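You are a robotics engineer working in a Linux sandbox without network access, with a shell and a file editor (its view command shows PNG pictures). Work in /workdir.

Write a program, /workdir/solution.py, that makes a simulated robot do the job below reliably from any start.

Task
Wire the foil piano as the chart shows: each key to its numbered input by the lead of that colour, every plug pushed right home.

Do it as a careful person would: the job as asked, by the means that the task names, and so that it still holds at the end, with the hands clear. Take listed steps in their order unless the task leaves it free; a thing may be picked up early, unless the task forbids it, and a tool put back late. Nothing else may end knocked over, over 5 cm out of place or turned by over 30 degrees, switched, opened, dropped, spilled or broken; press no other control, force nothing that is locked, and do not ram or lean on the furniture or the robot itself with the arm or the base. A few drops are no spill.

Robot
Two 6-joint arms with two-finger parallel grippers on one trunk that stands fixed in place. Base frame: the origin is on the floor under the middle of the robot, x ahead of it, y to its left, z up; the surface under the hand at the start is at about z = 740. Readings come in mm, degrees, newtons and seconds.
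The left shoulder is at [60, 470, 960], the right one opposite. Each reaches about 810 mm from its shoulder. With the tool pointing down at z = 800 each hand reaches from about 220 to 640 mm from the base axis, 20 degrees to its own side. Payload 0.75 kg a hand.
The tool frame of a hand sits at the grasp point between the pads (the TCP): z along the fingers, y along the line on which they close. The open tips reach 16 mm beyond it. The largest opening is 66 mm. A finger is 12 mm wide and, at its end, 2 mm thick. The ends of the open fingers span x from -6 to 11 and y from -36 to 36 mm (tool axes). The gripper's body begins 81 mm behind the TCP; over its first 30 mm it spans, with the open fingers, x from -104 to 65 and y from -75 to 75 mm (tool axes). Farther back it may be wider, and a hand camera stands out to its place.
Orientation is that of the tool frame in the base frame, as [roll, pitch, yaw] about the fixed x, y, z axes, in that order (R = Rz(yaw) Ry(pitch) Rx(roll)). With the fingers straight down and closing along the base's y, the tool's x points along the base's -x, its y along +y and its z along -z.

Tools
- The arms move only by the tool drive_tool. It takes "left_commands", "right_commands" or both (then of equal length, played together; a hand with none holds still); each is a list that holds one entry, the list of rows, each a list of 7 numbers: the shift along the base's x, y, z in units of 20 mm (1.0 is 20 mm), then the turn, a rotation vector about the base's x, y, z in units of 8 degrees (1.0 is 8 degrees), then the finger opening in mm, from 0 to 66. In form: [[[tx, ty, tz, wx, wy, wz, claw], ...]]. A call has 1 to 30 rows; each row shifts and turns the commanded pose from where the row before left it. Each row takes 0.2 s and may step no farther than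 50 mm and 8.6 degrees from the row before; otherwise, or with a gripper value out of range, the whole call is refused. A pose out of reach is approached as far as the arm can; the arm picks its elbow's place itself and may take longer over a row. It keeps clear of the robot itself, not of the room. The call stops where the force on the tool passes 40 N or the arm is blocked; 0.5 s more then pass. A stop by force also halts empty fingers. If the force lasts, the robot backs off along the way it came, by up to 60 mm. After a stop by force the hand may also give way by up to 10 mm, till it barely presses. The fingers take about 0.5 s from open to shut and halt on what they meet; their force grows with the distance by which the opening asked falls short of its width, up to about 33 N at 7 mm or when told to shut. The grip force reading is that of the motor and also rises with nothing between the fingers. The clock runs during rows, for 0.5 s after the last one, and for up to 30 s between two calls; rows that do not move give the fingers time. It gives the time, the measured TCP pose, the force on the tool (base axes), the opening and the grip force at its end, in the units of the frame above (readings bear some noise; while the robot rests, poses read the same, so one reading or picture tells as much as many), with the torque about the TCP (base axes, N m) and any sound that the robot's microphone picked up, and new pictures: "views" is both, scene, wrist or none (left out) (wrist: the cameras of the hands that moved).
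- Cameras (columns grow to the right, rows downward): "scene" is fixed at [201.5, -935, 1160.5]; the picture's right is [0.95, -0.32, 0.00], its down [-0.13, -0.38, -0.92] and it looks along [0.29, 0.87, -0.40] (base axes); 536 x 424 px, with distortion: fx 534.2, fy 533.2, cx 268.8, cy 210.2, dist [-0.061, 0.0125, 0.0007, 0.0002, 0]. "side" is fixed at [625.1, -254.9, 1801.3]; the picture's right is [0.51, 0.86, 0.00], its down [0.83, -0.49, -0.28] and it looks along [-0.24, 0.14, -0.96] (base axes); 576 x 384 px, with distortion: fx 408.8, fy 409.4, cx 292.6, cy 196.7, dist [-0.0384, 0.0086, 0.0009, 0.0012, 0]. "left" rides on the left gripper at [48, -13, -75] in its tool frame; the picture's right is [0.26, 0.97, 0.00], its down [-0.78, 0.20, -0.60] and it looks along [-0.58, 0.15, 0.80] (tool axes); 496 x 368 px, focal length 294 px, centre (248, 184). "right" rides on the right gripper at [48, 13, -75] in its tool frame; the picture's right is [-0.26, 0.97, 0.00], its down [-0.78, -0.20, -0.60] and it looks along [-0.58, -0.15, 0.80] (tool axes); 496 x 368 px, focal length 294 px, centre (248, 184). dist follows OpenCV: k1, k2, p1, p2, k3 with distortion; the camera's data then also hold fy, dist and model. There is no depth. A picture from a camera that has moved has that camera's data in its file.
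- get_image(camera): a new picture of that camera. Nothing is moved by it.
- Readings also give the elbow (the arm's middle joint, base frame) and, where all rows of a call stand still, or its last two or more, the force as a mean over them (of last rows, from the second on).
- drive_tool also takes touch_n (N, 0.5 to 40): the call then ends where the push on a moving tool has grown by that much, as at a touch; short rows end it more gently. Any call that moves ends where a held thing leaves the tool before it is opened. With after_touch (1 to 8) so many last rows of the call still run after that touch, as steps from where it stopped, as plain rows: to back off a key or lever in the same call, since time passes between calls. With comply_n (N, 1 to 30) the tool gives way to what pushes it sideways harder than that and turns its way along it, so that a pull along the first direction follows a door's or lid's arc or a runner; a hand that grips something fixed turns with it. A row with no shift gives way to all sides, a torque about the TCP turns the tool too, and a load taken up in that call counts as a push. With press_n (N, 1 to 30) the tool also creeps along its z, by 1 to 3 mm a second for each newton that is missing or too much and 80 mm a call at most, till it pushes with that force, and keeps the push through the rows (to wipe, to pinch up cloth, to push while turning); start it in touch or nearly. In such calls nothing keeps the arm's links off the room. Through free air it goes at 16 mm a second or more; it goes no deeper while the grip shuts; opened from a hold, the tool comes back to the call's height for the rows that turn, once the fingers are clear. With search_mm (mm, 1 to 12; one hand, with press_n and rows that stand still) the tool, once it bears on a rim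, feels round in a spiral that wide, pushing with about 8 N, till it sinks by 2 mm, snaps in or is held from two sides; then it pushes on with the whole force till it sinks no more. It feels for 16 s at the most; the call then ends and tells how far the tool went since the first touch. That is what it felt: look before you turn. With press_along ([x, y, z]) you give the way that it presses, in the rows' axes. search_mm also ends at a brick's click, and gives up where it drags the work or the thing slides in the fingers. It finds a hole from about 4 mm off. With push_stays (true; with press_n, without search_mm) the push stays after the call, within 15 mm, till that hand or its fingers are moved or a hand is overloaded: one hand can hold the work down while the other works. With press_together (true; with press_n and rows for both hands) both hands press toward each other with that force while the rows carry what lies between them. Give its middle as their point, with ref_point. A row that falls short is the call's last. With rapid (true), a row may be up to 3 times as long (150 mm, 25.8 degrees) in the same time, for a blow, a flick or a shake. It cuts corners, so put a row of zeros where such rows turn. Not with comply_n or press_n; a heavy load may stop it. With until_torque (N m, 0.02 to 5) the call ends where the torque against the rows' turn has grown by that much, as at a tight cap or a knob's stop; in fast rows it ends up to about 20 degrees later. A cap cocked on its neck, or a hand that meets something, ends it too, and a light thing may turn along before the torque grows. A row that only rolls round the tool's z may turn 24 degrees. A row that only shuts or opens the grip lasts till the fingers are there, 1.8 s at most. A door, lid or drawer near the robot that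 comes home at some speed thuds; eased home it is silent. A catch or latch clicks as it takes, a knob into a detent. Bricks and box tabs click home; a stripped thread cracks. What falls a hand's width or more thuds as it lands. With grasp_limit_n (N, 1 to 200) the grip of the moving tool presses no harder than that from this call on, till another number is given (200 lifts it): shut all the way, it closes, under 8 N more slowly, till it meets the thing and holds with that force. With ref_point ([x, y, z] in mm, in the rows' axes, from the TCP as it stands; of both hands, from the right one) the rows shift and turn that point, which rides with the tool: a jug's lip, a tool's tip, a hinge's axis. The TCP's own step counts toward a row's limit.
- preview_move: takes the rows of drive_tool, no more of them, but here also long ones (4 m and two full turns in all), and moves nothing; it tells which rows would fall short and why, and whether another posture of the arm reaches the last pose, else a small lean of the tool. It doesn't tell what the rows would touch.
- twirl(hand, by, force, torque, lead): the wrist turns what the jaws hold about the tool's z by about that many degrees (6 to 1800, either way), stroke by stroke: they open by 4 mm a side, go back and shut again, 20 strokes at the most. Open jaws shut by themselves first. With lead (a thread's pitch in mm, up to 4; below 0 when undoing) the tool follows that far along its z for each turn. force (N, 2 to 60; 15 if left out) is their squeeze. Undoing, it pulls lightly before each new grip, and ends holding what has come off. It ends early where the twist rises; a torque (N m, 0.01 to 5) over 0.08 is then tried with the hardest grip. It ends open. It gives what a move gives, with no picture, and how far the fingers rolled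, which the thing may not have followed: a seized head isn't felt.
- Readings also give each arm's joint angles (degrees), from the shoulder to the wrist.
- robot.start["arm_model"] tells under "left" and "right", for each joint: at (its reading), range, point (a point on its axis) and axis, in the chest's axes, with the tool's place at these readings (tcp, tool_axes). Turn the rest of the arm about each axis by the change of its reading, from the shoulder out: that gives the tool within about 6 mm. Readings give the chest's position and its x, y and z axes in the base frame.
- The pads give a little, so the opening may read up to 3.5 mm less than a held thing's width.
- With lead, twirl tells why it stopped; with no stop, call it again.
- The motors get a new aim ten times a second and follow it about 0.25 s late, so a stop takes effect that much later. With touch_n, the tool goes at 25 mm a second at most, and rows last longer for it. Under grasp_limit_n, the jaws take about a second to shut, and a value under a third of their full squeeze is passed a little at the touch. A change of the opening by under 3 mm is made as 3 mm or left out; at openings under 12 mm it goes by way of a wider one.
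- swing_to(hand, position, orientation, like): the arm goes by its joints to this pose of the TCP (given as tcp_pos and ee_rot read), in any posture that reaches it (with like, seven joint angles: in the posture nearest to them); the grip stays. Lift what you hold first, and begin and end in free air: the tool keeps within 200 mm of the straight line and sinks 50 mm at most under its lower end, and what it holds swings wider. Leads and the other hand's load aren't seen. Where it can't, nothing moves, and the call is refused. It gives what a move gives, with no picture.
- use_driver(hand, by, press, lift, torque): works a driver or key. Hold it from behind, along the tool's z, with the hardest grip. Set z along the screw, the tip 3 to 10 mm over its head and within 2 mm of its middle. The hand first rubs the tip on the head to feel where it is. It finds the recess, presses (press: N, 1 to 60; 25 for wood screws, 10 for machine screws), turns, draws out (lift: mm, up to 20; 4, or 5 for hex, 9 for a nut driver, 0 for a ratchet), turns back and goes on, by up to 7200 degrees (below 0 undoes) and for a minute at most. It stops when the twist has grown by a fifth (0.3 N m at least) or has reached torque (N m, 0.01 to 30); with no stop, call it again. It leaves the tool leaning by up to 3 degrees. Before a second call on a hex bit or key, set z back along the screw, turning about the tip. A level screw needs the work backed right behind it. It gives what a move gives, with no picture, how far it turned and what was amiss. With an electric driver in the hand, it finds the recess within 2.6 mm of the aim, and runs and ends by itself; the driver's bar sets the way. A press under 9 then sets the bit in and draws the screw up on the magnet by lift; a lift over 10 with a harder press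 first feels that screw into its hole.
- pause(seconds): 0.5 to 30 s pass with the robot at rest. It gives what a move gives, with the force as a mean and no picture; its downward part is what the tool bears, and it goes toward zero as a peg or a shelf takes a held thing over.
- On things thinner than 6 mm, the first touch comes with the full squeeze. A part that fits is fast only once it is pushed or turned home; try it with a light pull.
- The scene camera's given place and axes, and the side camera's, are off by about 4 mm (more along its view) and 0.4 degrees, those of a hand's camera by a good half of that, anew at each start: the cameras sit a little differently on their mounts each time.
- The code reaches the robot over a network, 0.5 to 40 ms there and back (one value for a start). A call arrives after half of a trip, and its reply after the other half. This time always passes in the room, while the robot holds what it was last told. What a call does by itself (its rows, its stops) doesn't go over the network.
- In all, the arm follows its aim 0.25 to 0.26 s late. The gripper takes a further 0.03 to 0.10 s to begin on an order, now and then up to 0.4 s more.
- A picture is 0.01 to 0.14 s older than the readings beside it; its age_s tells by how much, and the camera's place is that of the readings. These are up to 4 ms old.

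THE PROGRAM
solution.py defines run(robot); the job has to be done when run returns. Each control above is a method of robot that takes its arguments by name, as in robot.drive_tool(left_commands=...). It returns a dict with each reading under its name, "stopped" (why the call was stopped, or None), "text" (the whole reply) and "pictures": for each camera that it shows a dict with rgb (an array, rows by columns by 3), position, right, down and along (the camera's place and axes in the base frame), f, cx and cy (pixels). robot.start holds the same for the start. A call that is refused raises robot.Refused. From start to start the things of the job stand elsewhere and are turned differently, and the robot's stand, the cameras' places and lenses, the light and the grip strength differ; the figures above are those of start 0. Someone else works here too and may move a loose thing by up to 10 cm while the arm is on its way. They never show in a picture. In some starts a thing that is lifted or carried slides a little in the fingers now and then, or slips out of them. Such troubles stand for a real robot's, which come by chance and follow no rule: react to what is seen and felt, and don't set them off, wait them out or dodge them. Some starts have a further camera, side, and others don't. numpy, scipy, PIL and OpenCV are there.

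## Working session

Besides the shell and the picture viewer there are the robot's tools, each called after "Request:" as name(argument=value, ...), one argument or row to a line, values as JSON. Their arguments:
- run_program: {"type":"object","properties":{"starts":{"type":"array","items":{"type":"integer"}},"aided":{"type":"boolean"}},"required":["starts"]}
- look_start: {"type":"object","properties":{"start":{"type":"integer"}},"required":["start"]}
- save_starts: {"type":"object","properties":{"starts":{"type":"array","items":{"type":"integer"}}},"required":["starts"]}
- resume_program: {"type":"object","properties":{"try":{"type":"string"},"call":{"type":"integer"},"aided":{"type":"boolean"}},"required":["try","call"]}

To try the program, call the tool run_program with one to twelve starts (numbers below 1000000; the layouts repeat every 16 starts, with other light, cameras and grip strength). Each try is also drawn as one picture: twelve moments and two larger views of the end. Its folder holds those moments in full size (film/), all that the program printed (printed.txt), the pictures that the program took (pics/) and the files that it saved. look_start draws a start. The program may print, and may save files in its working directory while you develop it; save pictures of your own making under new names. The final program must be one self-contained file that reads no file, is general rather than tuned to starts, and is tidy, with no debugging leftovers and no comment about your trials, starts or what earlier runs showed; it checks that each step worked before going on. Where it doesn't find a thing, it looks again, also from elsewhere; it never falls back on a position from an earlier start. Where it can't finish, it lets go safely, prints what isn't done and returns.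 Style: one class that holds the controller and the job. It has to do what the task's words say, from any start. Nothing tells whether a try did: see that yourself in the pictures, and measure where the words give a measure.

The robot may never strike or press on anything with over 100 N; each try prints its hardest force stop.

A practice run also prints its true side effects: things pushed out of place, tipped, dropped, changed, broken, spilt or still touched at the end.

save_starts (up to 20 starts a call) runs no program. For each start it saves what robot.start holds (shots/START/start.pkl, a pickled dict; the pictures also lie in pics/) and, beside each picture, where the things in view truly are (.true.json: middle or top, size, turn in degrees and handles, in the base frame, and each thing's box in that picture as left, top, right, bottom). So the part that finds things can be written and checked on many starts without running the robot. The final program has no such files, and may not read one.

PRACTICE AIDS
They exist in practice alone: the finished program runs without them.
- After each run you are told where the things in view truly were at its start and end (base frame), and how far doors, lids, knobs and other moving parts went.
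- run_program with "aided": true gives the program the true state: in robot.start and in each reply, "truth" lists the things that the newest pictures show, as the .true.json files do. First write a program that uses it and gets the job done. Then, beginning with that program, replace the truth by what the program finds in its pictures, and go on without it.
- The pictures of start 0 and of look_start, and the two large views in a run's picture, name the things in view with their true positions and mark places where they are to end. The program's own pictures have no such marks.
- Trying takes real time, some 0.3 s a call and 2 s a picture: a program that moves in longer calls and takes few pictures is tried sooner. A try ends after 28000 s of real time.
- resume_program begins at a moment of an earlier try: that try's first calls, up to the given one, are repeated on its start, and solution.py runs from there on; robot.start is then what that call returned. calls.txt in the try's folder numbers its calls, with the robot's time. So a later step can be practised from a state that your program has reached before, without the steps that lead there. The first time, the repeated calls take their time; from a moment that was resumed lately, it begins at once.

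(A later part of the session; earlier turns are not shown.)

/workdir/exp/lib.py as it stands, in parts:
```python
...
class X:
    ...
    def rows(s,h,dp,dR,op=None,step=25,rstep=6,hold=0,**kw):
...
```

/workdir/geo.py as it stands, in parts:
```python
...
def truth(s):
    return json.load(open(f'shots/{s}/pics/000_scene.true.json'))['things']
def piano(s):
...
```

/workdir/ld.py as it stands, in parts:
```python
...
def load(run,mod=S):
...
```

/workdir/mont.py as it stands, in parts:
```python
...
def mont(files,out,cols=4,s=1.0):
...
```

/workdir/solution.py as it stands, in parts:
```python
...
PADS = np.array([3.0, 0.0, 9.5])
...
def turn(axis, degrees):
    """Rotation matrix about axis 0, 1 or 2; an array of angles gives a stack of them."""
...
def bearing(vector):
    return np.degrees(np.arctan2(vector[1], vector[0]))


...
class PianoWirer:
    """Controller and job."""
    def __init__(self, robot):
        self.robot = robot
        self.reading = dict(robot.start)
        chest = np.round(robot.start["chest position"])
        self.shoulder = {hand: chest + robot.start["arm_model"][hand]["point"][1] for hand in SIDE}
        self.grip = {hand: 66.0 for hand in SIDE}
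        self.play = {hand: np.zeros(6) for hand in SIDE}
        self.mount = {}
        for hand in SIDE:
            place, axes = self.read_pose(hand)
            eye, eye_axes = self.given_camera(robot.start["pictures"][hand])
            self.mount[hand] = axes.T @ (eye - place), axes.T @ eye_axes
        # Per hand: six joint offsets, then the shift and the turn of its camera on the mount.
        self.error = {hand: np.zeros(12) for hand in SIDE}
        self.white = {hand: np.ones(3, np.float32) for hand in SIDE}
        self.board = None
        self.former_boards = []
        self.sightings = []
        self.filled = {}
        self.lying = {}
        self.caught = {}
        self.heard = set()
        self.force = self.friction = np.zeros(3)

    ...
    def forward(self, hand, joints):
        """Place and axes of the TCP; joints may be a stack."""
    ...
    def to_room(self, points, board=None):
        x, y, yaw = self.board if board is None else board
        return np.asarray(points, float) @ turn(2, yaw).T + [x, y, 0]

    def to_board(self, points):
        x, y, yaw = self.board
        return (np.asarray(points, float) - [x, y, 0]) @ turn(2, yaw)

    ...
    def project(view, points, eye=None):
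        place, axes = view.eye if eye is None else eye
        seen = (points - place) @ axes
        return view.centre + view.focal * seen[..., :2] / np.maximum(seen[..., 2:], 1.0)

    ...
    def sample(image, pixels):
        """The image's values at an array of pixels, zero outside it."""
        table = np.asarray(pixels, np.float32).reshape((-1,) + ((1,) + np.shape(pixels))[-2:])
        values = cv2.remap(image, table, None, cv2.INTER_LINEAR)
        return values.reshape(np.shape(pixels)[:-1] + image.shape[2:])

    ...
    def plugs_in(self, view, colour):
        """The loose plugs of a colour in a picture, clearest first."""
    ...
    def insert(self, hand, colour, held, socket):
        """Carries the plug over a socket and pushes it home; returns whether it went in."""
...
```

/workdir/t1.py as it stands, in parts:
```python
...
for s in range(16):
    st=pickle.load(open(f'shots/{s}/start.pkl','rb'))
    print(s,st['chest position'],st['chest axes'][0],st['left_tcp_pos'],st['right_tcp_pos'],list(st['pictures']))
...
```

```bash
cd /workdir; cat > tr.sh <<'E'
#!/bin/sh
# compact trace: ./tr.sh RUN START [width]
tail -n +3 runs/$1_start$2/trace.txt | sed 's/stopped in row [0-9]* (\(left\|right\) hand): //; s/, or is held from two sides; the commanded pose is now[ a-z]*//; s/the \(left\|right\) tool went since the first touch/went/; s/  */ /g; s/\[ /[/g' | cut -c1-${3:-160}
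E
./tr.sh 017 1 130 | grep -v "track\|push[0-9]\|eased\|swivel end\| lowered\|found"
```

```text
73/31 t145 --- purple G
78/33 t155 examined r q 1.00 at [28.9 -221.2 747. ] yaw 170 slope 8 | err [-2.6 0.6 1.3] tilt 98 true 90
85/34 t167 picked r q 1.00 lean 92.6 mid [4.6 -0.3 10. ] op 11.0 | err [-2.1 0. -0.8] tilt 84 true 82 piano [403.0, -1.0] -4.0
96/35 t189 swivelled r q 1.00 lean 28.2 mid [4.7 -0. 9.6] op 11.0 | err [-3.6 0.6 0.5] tilt 2 true 3
100/36 t201 hover r q 1.00 lean 27.8 mid [4.8 -0.1 9.8] op 11.0 yaw -5 | err [-2.6 0.2 -0. ] tilt 1 true 1
108/36 t211 drive None ['went: [0.1, 0.7, -5.9]']
108/36 t228 searched tip [0.2 -0.2 -9.8] rot [-1.7 0.1 1. ] F [-4.9 -2.3 8.9] op 11.0
109/37 t228 at r q 1.00 true-sock [2.9 1.1 15.8] | err [-2.6 -0.5 -0.1] tilt 2 true 2
112/37 t232 drive None ['heard: snap']
117/38 t241 SEATED purple G [1.9 -0. 11.8] tilt 1 piano [403.0, -1.0] -4.0 mine [410. -5.3 -4.4]
117/38 t241 --- purple 4
264/101 t555 FAILED
264/101 t555 --- yellow D
269/103 t566 examined l q 1.00 at [-119.8 250. 746.5] yaw -149 slope 4 | err [-1.8 -0.3 0.7] tilt 94 true 90
276/104 t580 picked l q 1.00 lean 91.8 mid [4.5 -0.8 9.4] op 10.8 | err [-1.8 0.2 -0.3] tilt 85 true 83 piano [403.0, -1.0] -4.0
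286/105 t600 swivelled l q 1.00 lean 29.2 mid [6. -1.3 5.2] op 11.0 | err [0.7 2. 1.6] tilt 1 true 1
290/106 t612 hover l q 1.00 lean 32.1 mid [4.8 -0.8 8.6] op 11.0 yaw -5 | err [-2. 0.1 -1. ] tilt 3 true 3
300/106 t625 drive None ['went: [1.0, -0.6, -5.9]']
300/106 t643 searched tip [1.2 0.1 -10.5] rot [1. 0.6 -0.5] F [-4.2 2.8 3. ] op 11.0
301/107 t643 at l q 1.00 true-sock [3.5 -0.5 15.8] | err [-2.1 0.1 -0.8] tilt 1 true 3
305/107 t648 drive None ['heard: snap']
310/108 t657 SEATED yellow D [2.5 0.4 11.8] tilt 1 piano [403.0, -1.0] -4.0 mine [410.5 -5.6 -4.3]
310/108 t657 --- yellow 1
315/110 t667 examined l q 1.00 at [-59.8 200.7 745.9] yaw 138 slope -3 | err [-2.1 0.7 -1.2] tilt 87 true 86
322/111 t680 picked l q 0.87 lean 88.0 mid [5. -0.6 9.2] op 11.0 | err [-1.9 0.1 -0.8] tilt 80 true 78 piano [403.0, -1.0] -4.0
332/112 t701 swivelled l q 1.00 lean 29.0 mid [4.6 -0.3 11.3] op 11.0 | err [-4.5 1.4 -2.6] tilt 2 true 6
336/113 t712 hover l q 1.00 lean 29.0 mid [4.9 -0.5 10.9] op 11.0 yaw -6 | err [-0.5 0.2 -2.3] tilt 1 true 4
346/114 t724 at l q 1.00 true-sock [1.2 -0.2 22. ] | err [-0.8 0.1 -2.3] tilt 0 true 4
353/114 t735 drive None ['heard: snap']
358/115 t744 SEATED yellow 1 [2.2 -0.2 12. ] tilt 1 piano [403.0, -1.0] -4.0 mine [410.6 -5.7 -4.4]
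358/115 t744 --- blue F
365/117 t761 examined r q 1.00 at [64. -264.3 746.9] yaw 177 slope 7 | err [-3.6 0.9 1.1] tilt 97 true 90
374/118 t777 picked r q 1.00 lean 100.5 mid [5.8 -0.2 9.6] op 11.0 | err [-2.1 0.2 -0. ] tilt 92 true 90 piano [403.0, -1.0] -4.0
386/119 t801 swivelled r q 1.00 lean 27.3 mid [5.3 0. 9.2] op 11.0 | err [-2.7 1.2 1.1] tilt 3 true 4
390/120 t812 hover r q 0.97 lean 25.3 mid [5. -0.3 11.5] op 11.0 yaw 5 | err [-1.8 0.5 -0.7] tilt 2 true 1
397/121 t821 at r q 0.97 true-sock [2.5 0.1 20.8] | err [-1.2 -0.2 -1.1] tilt 0 true 1
400/121 t824 drive None ['heard: snap']
405/122 t833 SEATED blue F [2.5 0.1 11.8] tilt 1 piano [403.0, -1.0] -4.0 mine [410.5 -5.6 -4.4]
405/122 t833 --- blue 5
410/124 t845 examined r q 1.00 at [39.7 -208.9 748.5] yaw -68 slope -3 | err [-2.4 0.8 -0.6] tilt 87 true 75
417/125 t859 picked r q 0.97 lean 90.7 mid [5. -0.2 8.3] op 11.0 | err [-1.9 -0.1 0.1] tilt 83 true 82 piano [403.0, -1.0] -4.0
427/126 t880 swivelled r q 1.00 lean 22.4 mid [6.3 0.1 9.8] op 11.0 | err [-2.3 0.6 1.2] tilt 8 true 7
431/127 t891 hover r q 1.00 lean 28.6 mid [5.4 -0.4 13.8] op 11.0 yaw 5 | err [-1. -0.4 -1.8] tilt 6 true 2
441/128 t904 at r q 1.00 true-sock [0.2 0.2 21. ] | err [-0.5 0.1 -1.7] tilt 0 true 4
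447/128 t913 drive None ['heard: snap']
452/129 t922 SEATED blue 5 [2.2 -0.6 12. ] tilt 1 piano [403.0, -1.0] -4.0 mine [410.3 -5.5 -4.5]
452/129 t922 --- red C
459/131 t939 examined l q 1.00 at [39.4 261.3 747. ] yaw -162 slope 7 | err [-3.4 0.2 1.2] tilt 97 true 90
468/132 t953 picked l q 1.00 lean 101.2 mid [7.5 -1.3 9.7] op 10.8 | err [-4.1 -0.2 2.5] tilt 93 true 82 piano [403.0, -1.0] -4.0
481/133 t979 swivelled l q 1.00 lean 34.4 mid [5.2 -1.1 11.8] op 11.0 | err [0.6 1.8 1.6] tilt 4 true 6
485/134 t992 hover l q 1.00 lean 33.2 mid [4.8 -0.9 14.5] op 11.0 yaw 15 | err [-2.4 -0.7 -0.1] tilt 1 true 2
494/135 t1003 at l q 1.00 true-sock [4. 0.6 20.8] | err [-3. -0.2 0.1] tilt 0 true 3
499/135 t1010 drive None ['heard: snap']
504/136 t1019 SEATED red C [2. 0.5 11.8] tilt 1 piano [403.0, -1.0] -4.0 mine [410.7 -5.9 -4.2]
504/136 t1019 --- red 2
511/139 t1035 examined l q 0.97 at [81.4 168.9 744.9] yaw -68 slope -13 | err [-2.6 1.7 -1.6] tilt 77 true 90
518/140 t1048 picked l q 1.00 lean 92.3 mid [6.1 -0.8 10.2] op 10.8 | err [-2.4 0.4 -1.1] tilt 87 true 85 piano [403.0, -1.0] -4.0
530/141 t1072 swivelled l q 0.97 lean 27.0 mid [6. -1.2 8.4] op 11.0 | err [0.5 2.8 1.5] tilt 3 true 1
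534/142 t1083 hover l q 0.97 lean 26.8 mid [4.9 -0.8 12.5] op 11.0 yaw -5 | err [-1.7 0.1 -1.3] tilt 0 true 2
544/143 t1096 at l q 0.97 true-sock [2.7 -0.2 22. ] | err [-1.5 0.7 -2. ] tilt 0 true 2
547/143 t1099 drive None ['heard: snap']
552/144 t1108 SEATED red 2 [2.7 -0.2 12. ] tilt 0 piano [403.0, -1.0] -4.0 mine [410.2 -5.9 -4.3]
552/144 t1108 --- green E
557/146 t1118 examined l q 1.00 at [21.5 419.6 747.9] yaw -176 slope 9 | err [-2.4 0.9 2.2] tilt 99 true 90
567/147 t1137 picked l q 0.95 lean 91.4 mid [6.3 -0.7 10. ] op 10.8 | err [-1.9 0.9 -0.8] tilt 83 true 82 piano [403.0, -1.0] -4.0
578/148 t1158 swivelled l q 1.00 lean 30.5 mid [6.5 -1.1 7.7] op 11.0 | err [0.2 1.9 0.6] tilt 0 true 1
582/149 t1170 hover l q 1.00 lean 33.3 mid [5.6 -0.8 10.7] op 11.0 yaw -5 | err [-1.5 -0.1 -1.2] tilt 3 true 1
589/150 t1179 at l q 1.00 true-sock [1. 0.2 20.8] | err [-0.7 -0. -0.9] tilt 0 true 2
592/150 t1183 drive None ['heard: snap']
597/151 t1192 SEATED green E [2. 0.2 11.8] tilt 1 piano [403.0, -1.0] -4.0 mine [409.5 -5.1 -4.6]
597/151 t1192 --- green 3
615/160 t1222 examined l q 1.00 at [26. 164. 754.4] yaw 85 slope -6 | err [-2.4 1.6 4.2] tilt 84 true 70
623/161 t1239 picked l q 0.82 lean 65.9 mid [6.9 -1.1 12.7] op 11.0 | err [-2.2 -1.3 2.4] tilt 58 true 63 piano [403.0, -1.0] -4.0
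623/161 t1239 piano moved? 0 1
639/165 t1267 swivelled l q 0.92 lean 35.4 mid [5.2 -1.4 15.1] op 11.0 | err [1.4 1.3 1.9] tilt 5 true 8
643/166 t1278 hover l q 1.00 lean 30.0 mid [4.5 -0.9 18.4] op 11.0 yaw -5 | err [-3. 0.9 -0.9] tilt 6 true 2
653/166 t1291 drive it sank and bears again['went: [3.6, -1.6, -7.4]']
653/166 t1302 searched tip [9. -4.3 -8.6] rot [-0.4 -1.6 0. ] F [2. -2. 1.7] op 11.0
654/167 t1302 at l q 1.00 true-sock [5.6 -5.2 20. ] | err [2.4 0.4 -3.1] tilt 2 true 39
659/168 t1309 at l q 1.00 true-sock [3.9 4.7 9. ] | err [1.6 0.6 -6.8] tilt 2 true 74
664/168 t1316 regripped left NONE 0.0
679/174 t1347 examined r q 1.00 at [70. 14. 801.4] yaw -149 slope -8 | err [-4.8 -2.2 3.2] tilt 82 true 90
690/175 t1364 picked r q 0.89 lean 107.7 mid [3.2 0.1 10. ] op 11.0 | err [-2.3 0.4 1.4] tilt 99 true 97 piano [403.0, -1.0] -4.0
690/175 t1364 piano moved? 0 1
713/183 t1401 swivelled r q 0.97 lean 24.4 mid [4.4 0.3 4.4] op 11.0 | err [-2.4 -0.1 2. ] tilt 5 true 5
713/183 t1401 lay down right [-75. -180. 755.5]
725/185 t1429 examined r q 0.84 at [-71.5 -177.6 744.3] yaw 139 slope -13 | err [-1. -0.9 -2.1] tilt 77 true 90
733/186 t1444 picked r q 0.89 lean 93.2 mid [7.3 -0.2 9.5] op 11.0 | err [-3.2 0.9 0.6] tilt 86 true 83 piano [403.0, -1.0] -4.0
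733/186 t1444 piano moved? 0 1
748/189 t1472 swivelled r q 0.92 lean 18.9 mid [4.5 0.5 13.6] op 11.0 | err [-1.6 -0.8 1.9] tilt 11 true 10
751/190 t1481 hover r q 1.00 lean 21.0 mid [3.3 -0.2 16.7] op 11.0 yaw 34 | err [-2.3 1.1 -0.6] tilt 3 true 1
751/190 t1481 no rings
```

```bash
cd /workdir && cat > sm.py <<'E'
import sys,re,glob
# one line per socket; details only where the attempt wasn't clean
run=sys.argv[1]; starts=sys.argv[2:] or sorted((d.split('start')[1] for d in glob.glob('runs/%s_start*'%run)),key=int)
for s in starts:
    L=open('runs/%s_start%s/trace.txt'%(run,s)).read().split('\n'); blocks=[]
    for l in L:
        if ' --- ' in l: blocks.append([l])
        elif blocks: blocks[-1].append(l)
    out=[]
    for b in blocks:
        t=[int(l.split()[1][1:]) for l in b if re.match(r'\d+/-?\d+ t\d',l)]
        c=lambda k:sum(k in l for l in b)
        name=b[0].split('--- ')[1]; name=name[0]+name[-1]
        fl=''.join(k*c(w) for k,w in (('m',' missed'),('L','lay down'),('s',' searched'),('R','regripped'),('?','piano moved?'),('n','no rings'),('D','drawn out'),('N','NONE'),('X','Traceback'),('P','heard: pop')))
        fl+='w'*max(0,c('swivelled')-c('picked'))+'h'*max(0,c(' hover')-1)
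        n=len([l for l in b if re.search(r' push\d',l)])
        out.append('%s%s:%d/%d%s'%(name,'' if c('SEATED') else '!!',t[-1]-t[0],n,fl))
    print(s,' '.join(out))
E
python3 sm.py 017; ./tr.sh 017 1 | sed -n '/purple 4/,/FAILED/p' | cut -c1-110 | head -20
```

```text
0 yD:144/4LD y1:381/2LLLs pG:90/7 p4:92/4s rC:134/4Ls r2:150/2Ls bF:106/8s b5:87/3 gE:155/5Ls g3!!:20/0
1 pG:96/3s p4!!:314/0 yD:102/4s y1:87/7 bF:89/3 b5:89/6 rC:97/5 r2:89/3 gE:84/3 g3!!:289/2LsR???nNh
5 yD:91/4D y1:96/5w pG:89/4 p4!!:528/12sRN rC:111/5s r2:134/8nh bF:111/3s b5:162/4Lw gE!!:32/0
11 yD:93/3s y1:88/7 pG:99/4D p4:95/6 rC:280/3mmmLLh r2:86/3s bF:90/3 b5:161/5L gE:171/5s?nwh g3!!:182/0?nnnwhh
117/38 t241 --- purple 4
171/62 t340 found [149.1 -73.5 745.6] -83.3 6.8 0.7
264/101 t555 FAILED
```

```bash
cd /workdir && ls runs/017_start1/film runs/017_start1/pics | head -30 | tr '\n' ' '; cat mont.py; ./tr.sh 017 0 150 | sed -n '/yellow 1/,/SEATED/p' | grep -v "track\|push[0-9]\|eased"
```

```text
runs/017_start1/film: 00_0s.png 01_43s.png 02_102s.png 03_150s.png 04_211s.png 05_343s.png 06_481s.png 07_756s.png 08_889s.png 09_1044s.png 10_1287s.png 11_1502s.png  runs/017_start1/pics: 000_left.json 000_left.png 000_right.json 000_right.png 000_scene.json 000_scene.png 000_side.json 000_side.png 004_right.json 004_right.png 006_right.json 006_right.png 008_right.json 008_right.png 011_right.json import cv2, numpy as np, sys, glob
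def mont(files,out,cols=4,s=1.0):
    ims=[cv2.imread(f) if isinstance(f,str) else f for f in files]
    ims=[cv2.resize(i,None,fx=s,fy=s,interpolation=cv2.INTER_CUBIC) for i in ims]
    h=max(i.shape[0] for i in ims); w=max(i.shape[1] for i in ims)
    rows=(len(ims)+cols-1)//cols
    M=np.zeros((rows*h,cols*w,3),np.uint8)
    for k,i in enumerate(ims):
        M[(k//cols)*h:(k//cols)*h+i.shape[0],(k%cols)*w:(k%cols)*w+i.shape[1]]=i
    cv2.imwrite(out,M)
if __name__=='__main__':
    mont(sys.argv[4:],sys.argv[1],int(sys.argv[2]),float(sys.argv[3]))
140/37 t286 --- yellow 1
144/38 t300 found [-157. 207.2 742.2] 96.9 -13.2 1.0
149/39 t318 examined r q 1.00 at [-156.2 206.8 743.9] yaw 98 slope 0 | err [-1.5 -0.5 -2.1] tilt 90 true 90
157/40 t333 picked r q 0.84 lean 90.1 mid [4.2 -0.9 10.1] op 11.1 | err [-0.6 0.2 -1.1] tilt 86 true 85 piano [509.0, -148.0] 6.0
165/40 t353 swivel end [-2.6 0.7 -2.4]
168/41 t356 swivelled r q 0.95 lean 18.9 mid [4.6 -1. 9.4] op 11.1 | err [-3.5 2.1 -1.3] tilt 12 true 12
168/41 t356 lay down right [-115.7 177.5 755.5]
179/42 t388 found [-122.7 195.2 749.3] -131.1 2.0 1.0
186/44 t405 examined r q 1.00 at [-121.2 195.3 749.1] yaw -128 slope -15 | err [-2. 0.1 -1.4] tilt 75 true 71
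196/45 t421 picked r q 0.89 lean 83.1 mid [5.9 -1. 8.4] op 11.1 | err [-0.5 0.2 -1.4] tilt 74 true 73 piano [509.0, -148.0] 6.0
204/45 t440 swivel end [-4.3 -1.3 -3.7]
207/46 t443 swivelled r q 0.87 lean 21.7 mid [6.1 -0.8 7.1] op 11.1 | err [-2.3 2.2 0.2] tilt 9 true 8
207/46 t443 lay down right [-115.7 177.5 755.5]
219/47 t476 found [-119.4 208.7 742. ] -133.0 -2.5 1.0
225/48 t492 examined r q 1.00 at [-118.5 207.9 743.9] yaw -133 slope -6 | err [-0.7 -0.1 -2.3] tilt 84 true 90
236/49 t511 picked r q 0.87 lean 100.4 mid [1.6 -0.8 10.4] op 11.1 | err [-1.3 0.4 -0.3] tilt 91 true 90 piano [509.0, -148.0] 6.0
243/49 t528 swivel end [-5.2 -1. -2.7]
246/50 t531 swivelled r q 0.95 lean 27.7 mid [3.1 -0.7 4.2] op 11.1 | err [-2.1 1.4 1.3] tilt 3 true 3
246/50 t531 lay down right [-115.7 177.5 755.5]
258/51 t565 found [-114.1 188.2 746.1] -102.8 -4.7 1.0
264/52 t582 examined r q 1.00 at [-112.3 188.1 744.8] yaw -104 slope 1 | err [-1.6 -0.4 -1.2] tilt 91 true 90
275/53 t599 picked r q 0.92 lean 99.9 mid [5.6 -0.9 9.7] op 11.1 | err [-2.6 -0.8 -0.9] tilt 91 true 90 piano [509.0, -148.0] 6.0
283/53 t618 swivel end [-3.7 1.6 -2.9]
286/54 t621 swivelled r q 0.95 lean 27.4 mid [4.5 -1.3 11.4] op 11.1 | err [-5. 1.9 -1.8] tilt 4 true 7
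290/55 t631 hover r q 0.92 lean 28.1 mid [4.7 -1.2 11.3] op 11.1 yaw 34 | err [0.8 1.5 -2.4] tilt 1 true 4
299/55 t644 lowered tip [-1.9 0.1 -2.5] rot [0.1 0.7 -0.1] F [-3.7 -0.9 0.9] op 11.1
300/55 t644 drive it sank and bears again['went: [1.8, 1.5, -5.4]']
300/55 t656 searched tip [3.7 0.2 -11.7] rot [0.1 -0.4 -0.1] F [-2.3 1.2 1.4] op 11.1
301/56 t656 at r q 0.92 true-sock [1.9 0.2 16. ] | err [0.9 1.9 -2.2] tilt 0 true 1
303/56 t658 drive None ['heard: snap']
308/57 t667 SEATED yellow 1 [1.9 0.2 12. ] tilt 0 piano [509.0, -148.0] 6.0 mine [510.7 -149.7 6.1]
```

View /workdir/runs/017_start1/film.png

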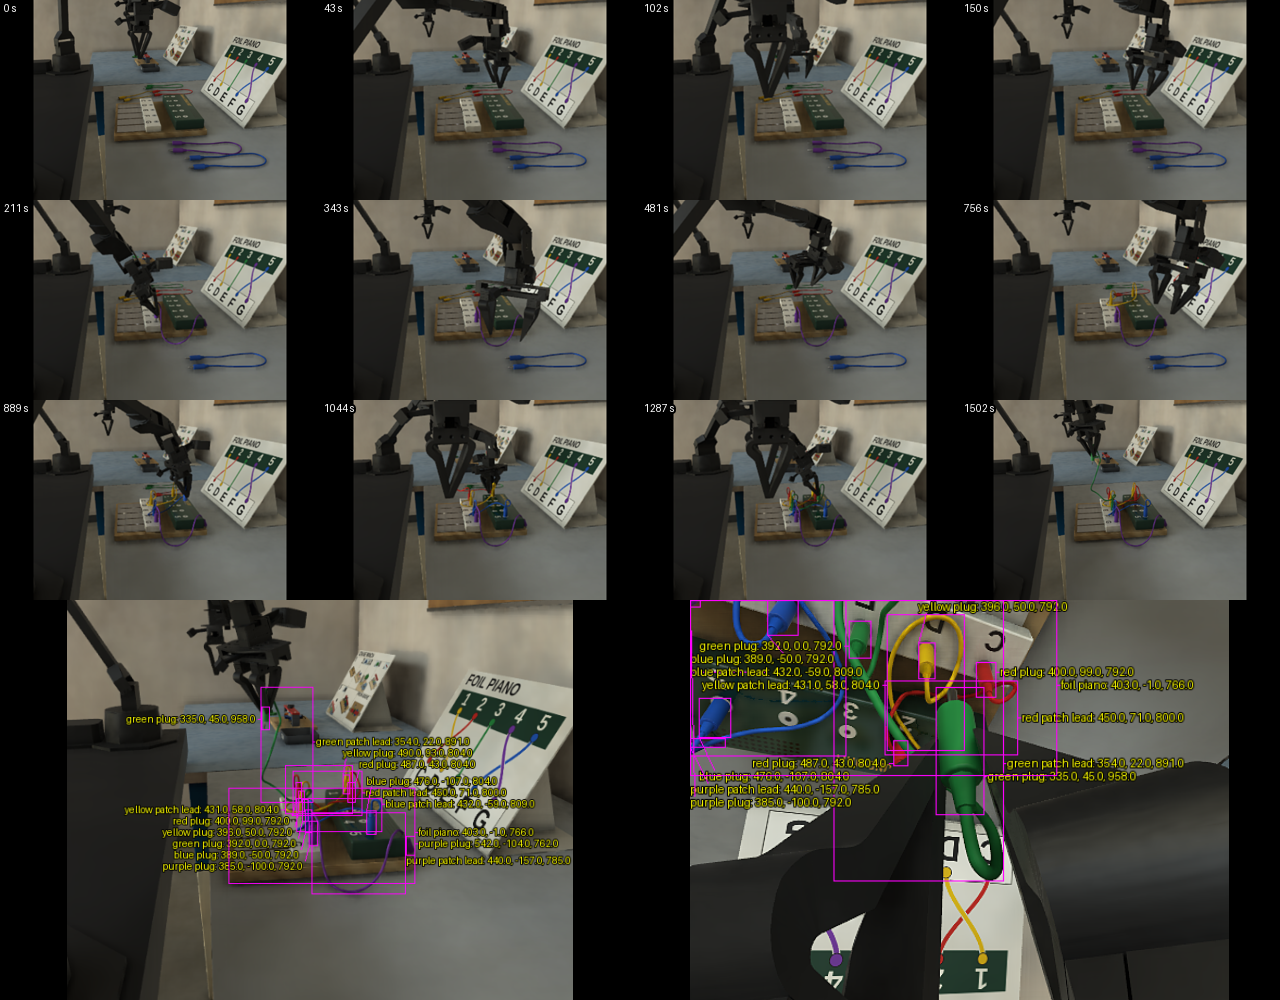

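```bash
cd /workdir && cat > bl.sh <<'E'
#!/bin/sh
# ./bl.sh RUN START 'purple 4' [width] [drop pattern]
./tr.sh $1 $2 ${4:-125} | awk -v k="--- $3" 'index($0," --- "){on=index($0,k)>0} on' | grep -v "${5:-track\|eased\|swivel end}" | sed 's/ piano \[.*//; s/ op 1[01]\.[0-9]//'
E
chmod +x bl.sh; ./bl.sh 017 5 'purple 4'; ./bl.sh 017 11 'red C' | head -24;  ./bl.sh 017 11 'green 3' 
```

```text
216/53 t420 --- purple 4
218/54 t424 found [-65.9 -224.6 746.8] -91.2 1.2 1.0
227/57 t451 examined r q 0.84 at [-65.2 -224.4 746.6] yaw 89 slope -0 | err [-1.2 3.7 0.6] tilt 90 true 90
235/58 t471 picked r q 0.84 lean 92.8 mid [8.2 -1.3 8.4] | err [-7. 1.2 0.2] tilt 87 true 97
246/59 t495 swivelled r q 0.84 lean 38.9 mid [1.8 -1.2 9.9] | err [1.6 3.5 -4.3] tilt 8 true 168
250/60 t506 hover r q 0.79 lean 37.1 mid [1.5 -0.9 10.1] yaw 15 | err [-4.3 0.1 -2.6] tilt 3 true 176
260/60 t521 lowered tip [1. 2.3 -2.9] rot [0.1 0. 0.3] F [-1.8 -0.1 0.5]
261/60 t521 drive None ['went: [-1.7, 10.3, -1.2]']
261/60 t536 searched tip [5. 13.7 -4.6] rot [0.4 -0.9 0.3] F [-1.8 0.8 8.7]
262/61 t536 at r q 0.79 true-sock [5.7 14.1 25. ] | err [-4.4 0.1 -4.1] tilt 1 true 161
263/61 t537 push8,0,0 tip [3.5 12.2 -4.4] rot [0.2 -0.1 0.2] F [-1.5 0.5 8.9]
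264/61 t539 push13,0,0 tip [3.4 11.7 -4.4] rot [0.1 0.4 -0.1] F [-0.7 -0.1 16.1]
265/61 t541 push16,0,0 tip [3.7 11.5 -4.4] rot [-0.3 0.1 -0.2] F [1.5 0.4 18.3]
266/61 t543 push17,3,0 tip [3.1 11.4 -4.6] rot [0.1 2.8 0. ] F [-1.6 -1.3 18.4]
267/61 t544 push17,-3,0 tip [4.9 10.9 -4.6] rot [-0.2 -2.8 -0.4] F [3.2 3. 18. ]
268/61 t546 push17,0,2 tip [3.9 11.1 -4.7] rot [2.7 -0.4 0.2] F [0. -0.3 14.7]
269/61 t548 push17,0,-2 tip [3.7 10.1 -4.9] rot [-2.6 0.1 0.2] F [-1.4 -0.3 19.6]
270/61 t550 push18,6,0 tip [2.9 10.6 -5.5] rot [-0.3 5.7 0.3] F [-2.1 -1.3 20. ]
271/61 t551 push18,-6,0 tip [5.6 9.2 -5.9] rot [-0.1 -5.1 -0.9] F [6.7 4.1 16.8]
272/61 t553 push20,0,0 tip [5.5 9.6 -7.5] rot [0.4 -0.7 0.5] F [-0.2 -0.9 19.6]
273/61 t555 push20,3,3 tip [5.4 9.3 -10.2] rot [3.2 3.1 0. ] F [1.9 0.7 18.7]
274/61 t557 push20,3,-3 tip [4.2 5.2 -18.6] rot [-3.4 3.7 -0.5] F [3.4 1. 16.7]
277/62 t560 at r q 0.79 true-sock [11.3 7.7 12. ] | err [-8.7 -0.9 -4.3] tilt 6 true 109
282/62 t567 regripped right NONE 0.0
287/64 t576 found [86.7 -54.8 795.4] -49.1 0.5 0.8
287/64 t576 found [67.4 -42.1 797.3] 11.8 -15.2 0.8
298/69 t604 found [38.8 -66.6 758.5] 154.2 17.1 0.7
303/70 t621 found [88.2 -179.4 740.9] -42.6 -7.5 0.6
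307/71 t637 found [83.4 -57.9 797. ] -48.6 -2.2 1.0
342/87 t704 found [83.7 -54.7 796.3] 132.0 1.1 0.9
354/92 t732 found [70. -46.3 796.8] 148.7 3.9 0.9
404/113 t852 found [1.6 -40.6 781.9] 131.2 8.7 0.6
413/115 t885 found [85.5 -60.3 797.3] -50.1 -16.0 0.8
442/128 t948 FAILED
275/60 t529 --- red C
278/61 t540 found [0.2 347. 745.8] 154.2 0.9 1.0
281/62 t545 examined l q 1.00 at [-0.3 346.9 748.4] yaw 154 slope 10 | err [-0.9 0.4 2.7] tilt 100 true 90
288/63 t560 picked l q 1.00 lean 90.7 mid [1.3 -0.1 8.5] | err [0.2 0.2 -0.4] tilt 74 true 72
298/64 t581 swivelled l q 1.00 lean 36.7 mid [3.2 0.1 4.6] | err [1.2 -0.3 -0.8] tilt 6 true 2
298/64 t581 lay down left [-75. 180. 755.5]
307/65 t602 found [-72.3 188.5 747.9] 157.7 20.2 1.0
312/67 t609 examined l q 1.00 at [-72. 187.7 749.9] yaw 155 slope -11 | err [-0.8 0.1 -0.5] tilt 79 true 73
316/67 t615 missed 25.0 25.2
318/68 t618 found [-72.6 188.7 748.5] 155.8 7.2 1.0
323/70 t625 examined l q 1.00 at [-72.1 187.6 750.8] yaw 156 slope 4 | err [-1. -0.1 1. ] tilt 94 true 70
330/70 t635 missed 25.0 25.2
332/71 t638 found [-72.4 188.2 747.2] 155.6 20.2 1.0
337/73 t644 examined l q 1.00 at [-71.9 187.2 750.6] yaw 155 slope -1 | err [-0.7 -0.4 0.6] tilt 89 true 69
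341/73 t650 missed 25.0 25.2
343/74 t653 found [-72.7 188. 749. ] 155.3 17.4 1.0
346/75 t658 examined l q 1.00 at [-72.7 187.4 752.4] yaw 155 slope 5 | err [-0.6 -0.1 2.5] tilt 95 true 69
356/76 t675 picked l q 1.00 lean 58.1 mid [10.7 -0. 16.7] | err [0. -0.4 -0.8] tilt 42 true 53
369/77 t699 swivelled l q 0.95 lean 30.2 mid [10. -0.5 15.1] | err [4.9 -0.5 2.5] tilt 1 true 3
373/78 t711 hover l q 1.00 lean 32.6 mid [8.7 -0.1 19.3] yaw 3 | err [-0.5 -0.9 -1.1] tilt 2 true 2
373/78 t711 lay down left [-75. 180. 755.5]
381/79 t726 found [-85.7 187.5 750.3] -177.1 6.4 1.0
384/80 t733 examined l q 1.00 at [-85.5 186.4 754.5] yaw -176 slope -4 | err [-1.5 -1.5 0.4] tilt 86 true 59
396/81 t752 picked l q 1.00 lean 54.6 mid [6.3 -0.2 13. ] | err [-0.3 -0.7 -0.6] tilt 39 true 45
704/137 t1317 --- green 3
717/143 t1346 found [-100.6 70.8 764.8] 149.6 3.1 0.6
720/144 t1351 examined r q 1.00 at [-107.3 71.7 767.9] yaw 140 slope -11 | err [0.1 0.6 -4.4] tilt 79 true 78
729/145 t1366 picked r q 0.95 lean 65.7 mid [4.8 -1.2 9.4] | err [-1.2 1.2 -3.4] tilt 59 true 71
729/145 t1366 piano moved? 0 1
756/155 t1409 swivelled r q 0.97 lean 88.1 mid [5.3 -1. 7.4] | err [-1.8 4. -1.6] tilt 50 true 44
766/156 t1425 swivelled r q 0.97 lean 26.0 mid [4.7 -1.4 10.1] | err [-4.5 4.2 -3.4] tilt 5 true 9
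770/157 t1435 hover r q 1.00 lean 24.9 mid [4.8 -1.4 9.9] yaw 3 | err [1.6 -0.2 -3.1] tilt 1 true 5
770/157 t1435 no rings
791/167 t1467 hover r q 0.95 lean 22.9 mid [4.8 -1.3 9.5] yaw 3 | err [0.7 0.2 -2.5] tilt 2 true 4
791/167 t1467 no rings
812/177 t1499 hover r q 0.95 lean 24.8 mid [5.2 -1.3 9.4] yaw 3 | err [0.6 -0.1 -3. ] tilt 2 true 2
812/177 t1499 no rings
```

```bash
cd /workdir && cat > t21.py <<'E'
import pickle,sys,glob,re,numpy as np
from solution import turn
run=sys.argv[1]
for s in sys.argv[2:] or sorted((d.split('start')[1] for d in glob.glob('runs/%s_start*'%run)),key=int):
    st,L=pickle.load(open('runs/%s_start%s/log.pkl'%(run,s),'rb'))
    P=[t for v in L for t in v['truth'] or [] if 'piano' in t['name']][0]
    c=np.r_[P['centre'][:2],0]; B=turn(2,P['yaw']+90); out=''; first=False
    for l in open('runs/%s_start%s/trace.txt'%(run,s)):
        m=re.match(r'\d+/(\d+) t\d+ +(\S+) (\S*) ?(\S*)',l)
        if not m: continue
        if m[2]=='---':
            col=m[3]; first=m[4] in 'CDEFG'; done=False
            if first: out+='\n%s %s%s'%(s,col[0],m[4])
        elif m[2] in('examined','picked','swivelled','hover','SEATED') and (first or (m[2]=='examined' and not done)):
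            T=[(np.array(t['centre'])-c)@B for t in L[int(m[1])]['truth'] if t['name']==col+' plug']
            if m[2]=='examined' and first: out+=' | '+' '.join('(%d,%d)'%tuple(p[:2]) for p in T)+' took '+re.search(r'at \[ *(\S+) +(\S+)',l)[2]; continue
            if not first: done=True
            T=[p for p in T if not(p[2]>760 and (p[0]<-140 or m[2]=='picked' and p[2]>850)) and not (abs(p[0]+11)<8 and p[2]>785)]
            out+=' %s'%m[2][0]+''.join('(%d,%d,%d)'%(p[0],p[1],p[2]-746) for p in T)
    print(out[1:])
E
python3 t21.py 017
```

```text
0 yD | (-124,252) (-143,216) took 251.5 | (-130,180) (-140,217) took 180.5 p(-130,192,0) s(-167,206,0) h(-154,209,0) S(-154,209,0) e(-154,209,0)
0 pG | (-158,-222) (-155,-262) took -221. p(-131,-246,0) s(-94,-218,2) h(-76,-215,0) S(-75,-216,0) e(-75,-216,0)
0 rC | (2,323) (-8,284) took 323.9 | (-116,179) (-21,279) took 179.7 p(-28,279,0) s(-76,271,0) h(-63,276,0) S(-65,275,0) e(-65,275,0)
0 bF | (-87,-283) (-106,-317) took -283.1 p(-81,-274,0) s(-32,-207,3) h(-22,-210,2) S(-22,-210,2) e(-22,-210,2)
0 gE | (-130,394) (-116,358) took 397.2 | (-131,176) (-130,334) took 178.6 p(-73,240,1) s(-24,203,2) h(-9,211,4) S(0,212,1) e(0,212,1)
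1 pG | (35,-181) (29,-221) took -221.2 p(29,-164,0) s(151,-110,18) h(146,-93,15) S(146,-92,16)
1 yD | (-119,249) (-99,214) took 250. p(-101,186,0) s(-70,190,0) h(-61,201,1) S(-59,201,1) e(-59,201,1)
1 bF | (65,-265) (64,-304) took -264.3 p(59,-274,2) s(42,-211,3) h(42,-211,3) S(42,-211,3) e(42,-211,3)
1 rC | (35,274) (40,260) took 261.3 p(21,274,0) s(103,147,35) h(85,146,15) S(84,165,0) e(84,165,0)
1 gE | (21,418) (10,381) took 419.6 p(2,291,0) s(26,164,4) h(28,164,4) S(28,164,4) e(28,164,4)
5 yD | (-126,229) (-143,193) took 192.4 p(-93,210,0) s(-51,201,3) h(-34,202,2) S(-33,202,2) e(-33,202,2)
5 pG | (-130,-246) (-136,-285) took -245.2 p(-112,-266,0) s(-81,-229,2) h(-65,-225,0) S(-64,-226,0) e(-64,-226,0)
5 rC | (18,323) (0,288) took 287.8 p(17,311,0) s(15,170,4) h(26,172,3) S(26,173,3) e(26,173,3)
5 bF | (-15,-315) (-39,-347) took -347.8 p(-22,-268,0) s(-4,-209,1) h(9,-212,2) S(10,-212,2) e(10,-212,2)
5 gE | (-87,382) (-74,345) took 383.7 p(-59,258,0)
11 yD | (-65,239) (-70,200) took 239.3 p(-76,183,0) s(-65,185,0) h(-60,196,2) S(-58,197,1) e(-58,197,1)
11 pG | (-94,-187) (-74,-221) took -185.3 p(-104,-246,0) s(-84,-227,2) h(-67,-229,0) S(-67,-229,0) e(-67,-229,0)
11 rC | (-1,347) (-19,311) took 346.9 p(-43,162,10) s(-78,159,6) | (-72,188) (-77,168) took 187.7 | (-72,188) (-78,168) took 187.6 | (-72,188) (-79,168) took 187.2 | (-73,188) (-79,168) took 187.4 p(-83,168,3) s(-83,168,5) h(-78,170,4) | (-85,187) (-78,175) took 186.4 p(-77,181,3) s(-75,180,4) h(-65,177,3) S(-65,177,3) e(-65,177,3)
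11 bF | (-102,-317) (-101,-357) took -358.8 p(-80,-252,0) s(-27,-198,1) h(-15,-203,2) S(-15,-203,2) e(-15,-203,2)
11 gE | (-84,164) (-104,221) took 219.5 p(-80,164,3) s(-84,163,4) s(-84,163,4) h(-72,168,4) h(-110,73,27) S(-108,72,26) e(-108,72,26)
```

```bash
cd /workdir && cat > pv.py <<'E'
# pv.py out cols scale run:idx ...   montage of logged hand pictures
from ld import *
C={}; ims=[]
for a in sys.argv[4:]:
    r,s,i=a.split(':'); k='%s_start%s'%(r,s)
    if k not in C: C[k]=load(k)
    im=np.clip(C[k][1][int(i)].rgb[...,::-1]*1.3,0,255).astype(np.uint8); cv2.putText(im,a,(3,14),0,0.5,(0,255,255),1); ims.append(im)
mont(ims,sys.argv[1],int(sys.argv[2]),float(sys.argv[3]))
E
python3 pv.py v/a.png 3 0.9 017:11:145 017:11:157 017:1:161 017:1:166 017:1:167 017:5:57 2>&1 | tail -3
```

```text
(no output)
```

View /workdir/v/a.png

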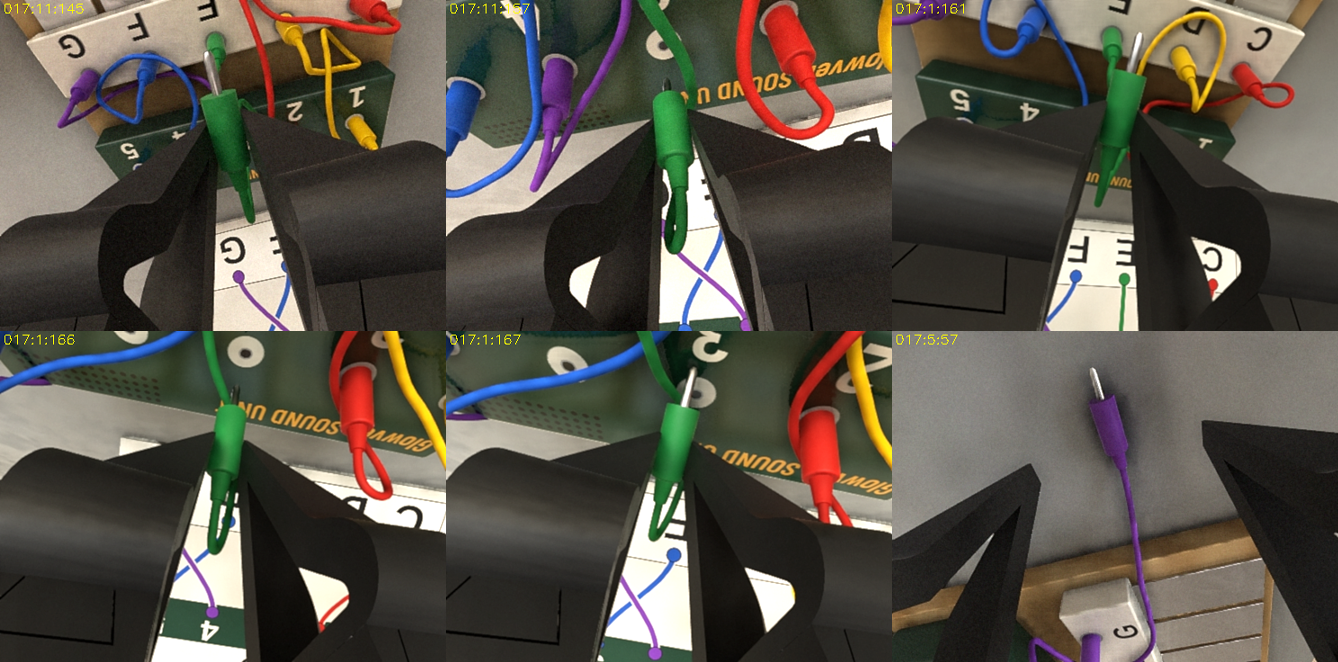

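```bash
cd /workdir && cat > t22.py <<'E'
from ld import *
from solution import turn,norm,PADS,bearing,unit
import re
run=sys.argv[1]; rows={}
for s in sys.argv[2:] or sorted((d.split('start')[1] for d in glob.glob('runs/%s_start*'%run)),key=int):
    st,L=pickle.load(open('runs/%s_start%s/log.pkl'%(run,s),'rb'))
    w=S.PianoWirer.__new__(S.PianoWirer); w.__dict__.update(st)
    lines=open('runs/%s_start%s/trace.txt'%(run,s)).read().split('\n')
    for k,l in enumerate(lines):
        m=re.match(r'\d+/(\d+) t\d+ (hover|swivelled|picked) . q (\S+) lean (\S+) mid \[(.*?)\].*err \[(.*?)\] tilt (\S+) true (\S+)',l)
        if not m or float(m[3])<0.85: continue
        v=L[int(m[1])]; place,axes=w.forward(v['hand'],v['joints']+w.error[v['hand']][:6])
        mid=np.array(m[5].split(),float); err=np.array(m[6].split(),float)+[2.2,0,0]; lean=float(m[4])
        t=re.search(r'track.*\] \[(.*?)\]',lines[k+1]) if m[2]!='swivelled' else None
        if t: err[:2]-=(turn(2,v['board'][2]).T@np.r_[np.array(t[1].split(),float)[:2],0])[:2]
        e=axes.T@turn(2,v['board'][2])@err
        pin=turn(1,lean)@[0,0,1]; n=turn(1,lean)@[1,0,0]
        rows.setdefault(m[2],[]).append([(mid-PADS)@n,(mid-e-PADS)@n,e@n,e[1],e@pin,(mid-e-PADS)@pin,lean])
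for k,r in rows.items():
    r=np.array(r); print(k,len(r),'est-off true-off err_n err_y err_along true-along lean\n mean',r.mean(0),'\n std ',r.std(0))
print(np.array(rows['hover']).T)
E
python3 t22.py 017; cat > t23.py <<'E'
from ld import *
w,V=load('017_start5')
for i in (54,55,56,57):
    v=V[i]; w.board=v.board; w.filled=v.filled
    old=w.refine
    def ref(shot,m,p):
        r=old(shot,m,p); print('   ',w.to_board(m),round(S.bearing(p)),'->',w.to_board(r.middle),round(S.bearing(r.pin)),'%.2f'%r.quality); return r
    w.refine=ref; print(i,[(round(S.bearing(p.pin)),p.quality) for p in w.plugs_in(v,'purple')]); del w.refine
E
python3 t23.py
```

```text
picked 43 est-off true-off err_n err_y err_along true-along lean
 mean [-0.3  0.7 -1.   0.3 -0.4  2.9 88.3] 
 std  [ 1.1  1.6  1.2  0.5  0.8  2.5 12.2]
swivelled 47 est-off true-off err_n err_y err_along true-along lean
 mean [ 2.   1.4  0.6 -1.8  0.6  0.1 30.7] 
 std  [ 1.4  2.4  2.2  1.5  1.6  3.9 13.2]
hover 41 est-off true-off err_n err_y err_along true-along lean
 mean [ 1.3  3.  -1.7  0.2  1.8  0.9 27.3] 
 std  [1.5 2.2 1.2 0.5 1.1 3.1 3.9]
[[ 0.9  0.7 -0.1  1.4  2.2  0.3  0.4  2.4  1.   1.5  2.   1.   1.   0.  -1.2  0.3  1.5 -3.2 -2.3  1.4  2.6  2.9  2.2  3.   3.9  2.3  2.   2.6  1.1  3.   2.1 -0.5 -0.6  4.2  1.5  1.2  0.8  1.7  1.5
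   1.7  2. ]
 [ 3.   4.5  3.1  3.8  3.6  1.5  1.9  3.6  2.8  1.   2.   2.4  1.5  1.5 -2.2  0.6  2.3 -4.  -1.7  3.8  5.7  3.3  3.3  6.5  6.6  3.9  4.6  4.8  5.1  4.2  4.3  1.2  0.1  5.8  3.4  2.2  3.5  3.9  5.2
   4.5  4.9]
 [-2.2 -3.9 -3.2 -2.4 -1.4 -1.2 -1.5 -1.3 -1.8  0.4  0.  -1.5 -0.5 -1.5  1.  -0.3 -0.8  0.8 -0.6 -2.4 -3.1 -0.5 -1.  -3.5 -2.8 -1.5 -2.6 -2.2 -4.  -1.2 -2.2 -1.7 -0.8 -1.6 -1.9 -1.  -2.7 -2.2 -3.7
  -2.8 -2.9]
 [ 0.4  0.1 -0.8  0.1  0.3  0.6 -0.2  0.4  0.3 -0.3 -0.1  0.4  0.2 -0.3 -0.2  0.7 -0.2  0.7  1.   1.   0.5 -0.1  0.9 -0.1  0.3  0.1 -0.5 -0.   0.5 -0.   0.4 -1.  -0.2  1.2  0.4 -0.3  0.5  1.5 -0.3
   0.1 -0.2]
 [ 1.3  2.3  2.2  2.   0.2  0.7  0.6  0.1  0.6 -0.   1.   2.3  0.7  1.7  0.1  1.3  1.2  0.8  0.6  2.4  4.   1.1  2.1  4.5  2.8  1.   2.5  2.3  3.   1.3  3.3  1.1  0.9  3.4  2.3  1.5  2.6  1.4  3.2
   2.6  2.9]
 [ 1.5  0.1 -2.1 -2.6  1.4 -2.4 -1.3 -1.9 -1.   1.1 -0.8 -0.2  1.9  3.3  5.1  2.2  1.3  7.6  6.2 -0.2 -0.1  1.9  2.7 -2.7 -1.1 -2.6  0.9  1.   4.4 -4.4 -1.6 10.3  4.4 -1.2  0.1  4.3  2.9  3.6 -2.
  -1.9 -2.1]
 [23.6 28.1 26.8 27.4 26.8 31.4 29.9 22.6 30.4 27.8 32.1 29.  25.3 28.6 33.2 26.8 33.3 30.  21.  32.5 25.6 26.7 27.6 25.3 24.5 32.1 22.4 32.1 32.8 21.7 20.7 32.6 32.2 24.4 23.2 19.5 29.  28.6 24.9
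  22.9 24.8]]
    [ -66.3 -224.3  746. ] -90 -> [ -65.9 -224.6  746.8] -87 1.00
    [ -66.3 -224.3  746. ] 90 -> [ -65.8 -224.6  747.1] 91 0.89
    [ 40.8 -98.7 764. ] -120 -> [ 41.  -94.3 765. ] -116 0.77
    [ 40.8 -98.7 764. ] 60 -> [ 41.1 -95.8 762.9] 60 0.66
    [ -56.3 -160.2  746. ] 75 -> [ -53.2 -156.8  745.7] 75 0.56
    [ -56.3 -160.2  746. ] -105 -> [ -53.9 -157.7  748.4] -100 0.35
54 [(-87, np.float64(1.0))]
    [ -66.2 -224.   746. ] -90 -> [ -64.9 -222.8  742.4] -85 0.76
    [ -66.2 -224.   746. ] 90 -> [ -65.3 -224.5  746.8] 93 0.87
55 [(93, np.float64(0.868421052631579))]
    [ -65.5 -226.2  746. ] -90 -> [ -65.  -224.4  747. ] -87 1.00
    [ -65.5 -226.2  746. ] 90 -> [ -64.9 -224.1  747.9] 93 0.79
56 [(-87, np.float64(1.0))]
    [ -65.3 -223.4  746. ] -90 -> [ -64.8 -222.9  742.9] -85 0.76
    [ -65.3 -223.4  746. ] 90 -> [ -65.2 -224.4  746.6] 93 0.84
57 [(93, np.float64(0.8421052631578947))]
```

```bash
cd /workdir && cat > t24.py <<'E'
from ld import *
from solution import turn
w,V=load('017_start1'); ims=[]
for i in (2,6,16,161,165):
    v=V[i]
    if i>100: w.board=v.board
    else: w.board=V[31].board
    row=[]
    for x0,x1,z in ((-60,15,780.2),(35,140,792)):
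        P=np.stack(np.meshgrid(np.arange(x1,x0,-0.5),np.arange(140,-140,-0.5),[z],indexing='ij'),-1)[:,:,0]
        row.insert(0,w.sample(v.rgb[...,::-1].copy(),w.project(v,w.to_room(P))))
    ims.append(np.vstack(row))
mont(ims,'v/a.png',3,0.8)
E
python3 t24.py
```

```text
(no output)
```

View /workdir/v/a.png

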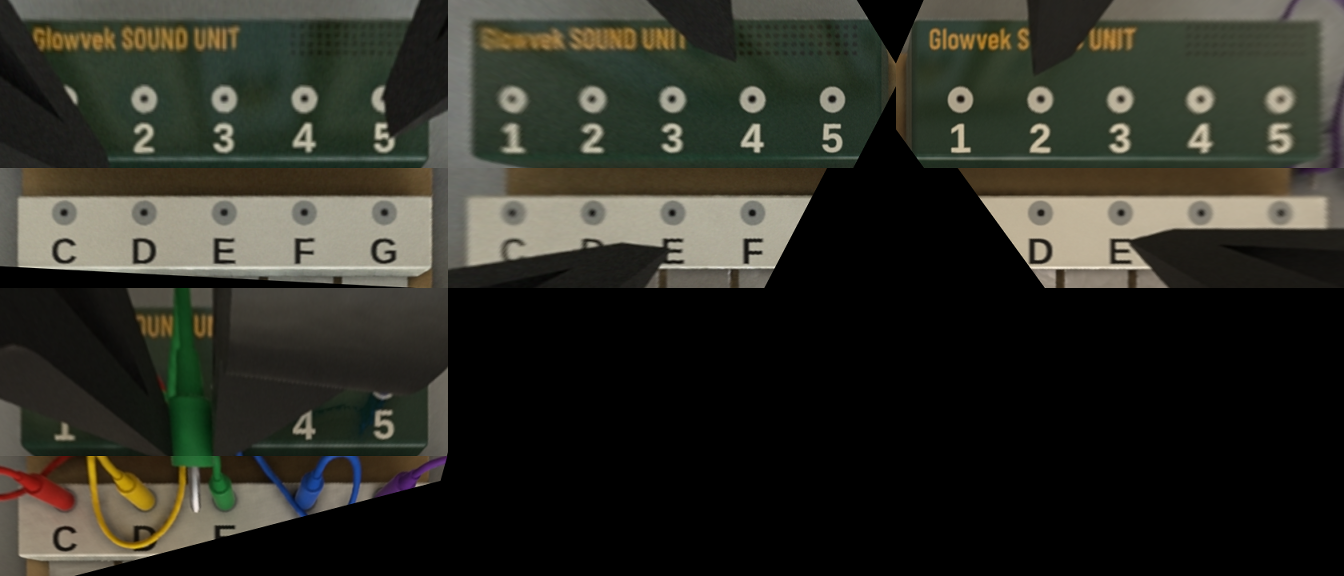

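```bash
cd /workdir && cat > t25.py <<'E'
from ld import *
from solution import turn
ims=[]
for s in range(16):
    st=pickle.load(open(f'shots/{s}/start.pkl','rb')); p=st['pictures']['scene']
    T=json.load(open(f'shots/{s}/pics/000_scene.true.json')); T=T if isinstance(T,list) else T.get('things')
    P=[t for t in T if 'piano' in t['name']][0]
    G=np.stack(np.meshgrid(np.arange(340,80,-2.),np.arange(280,-280,-2.),[740],indexing='ij'),-1)[:,:,0]@turn(2,P['yaw']+90).T+[*P['centre'][:2],0]
    A=np.array([p[k] for k in ('right','down','along')]).T; c=(G-p['position'])@A; n=c[...,:2]/c[...,2:]; r2=(n**2).sum(-1,keepdims=True); d=p.get('dist',[0,0]); n=n*(1+d[0]*r2+d[1]*r2**2)
    im=cv2.remap(np.ascontiguousarray(p['rgb'][...,::-1]),np.float32(n*p['f']+[p['cx'],p['cy']]),None,cv2.INTER_LINEAR)
    im=np.clip(im*(110/im.mean()),0,255).astype(np.uint8)
    for x in (140,180,220): im[(340-x)//2,::4]=(0,0,255)
    cv2.putText(im,str(s),(3,14),0,0.5,(0,255,255),1); ims.append(im)
mont(ims,'v/a.png',4,1.0)
E
python3 t25.py
```

```text
(no output)
```

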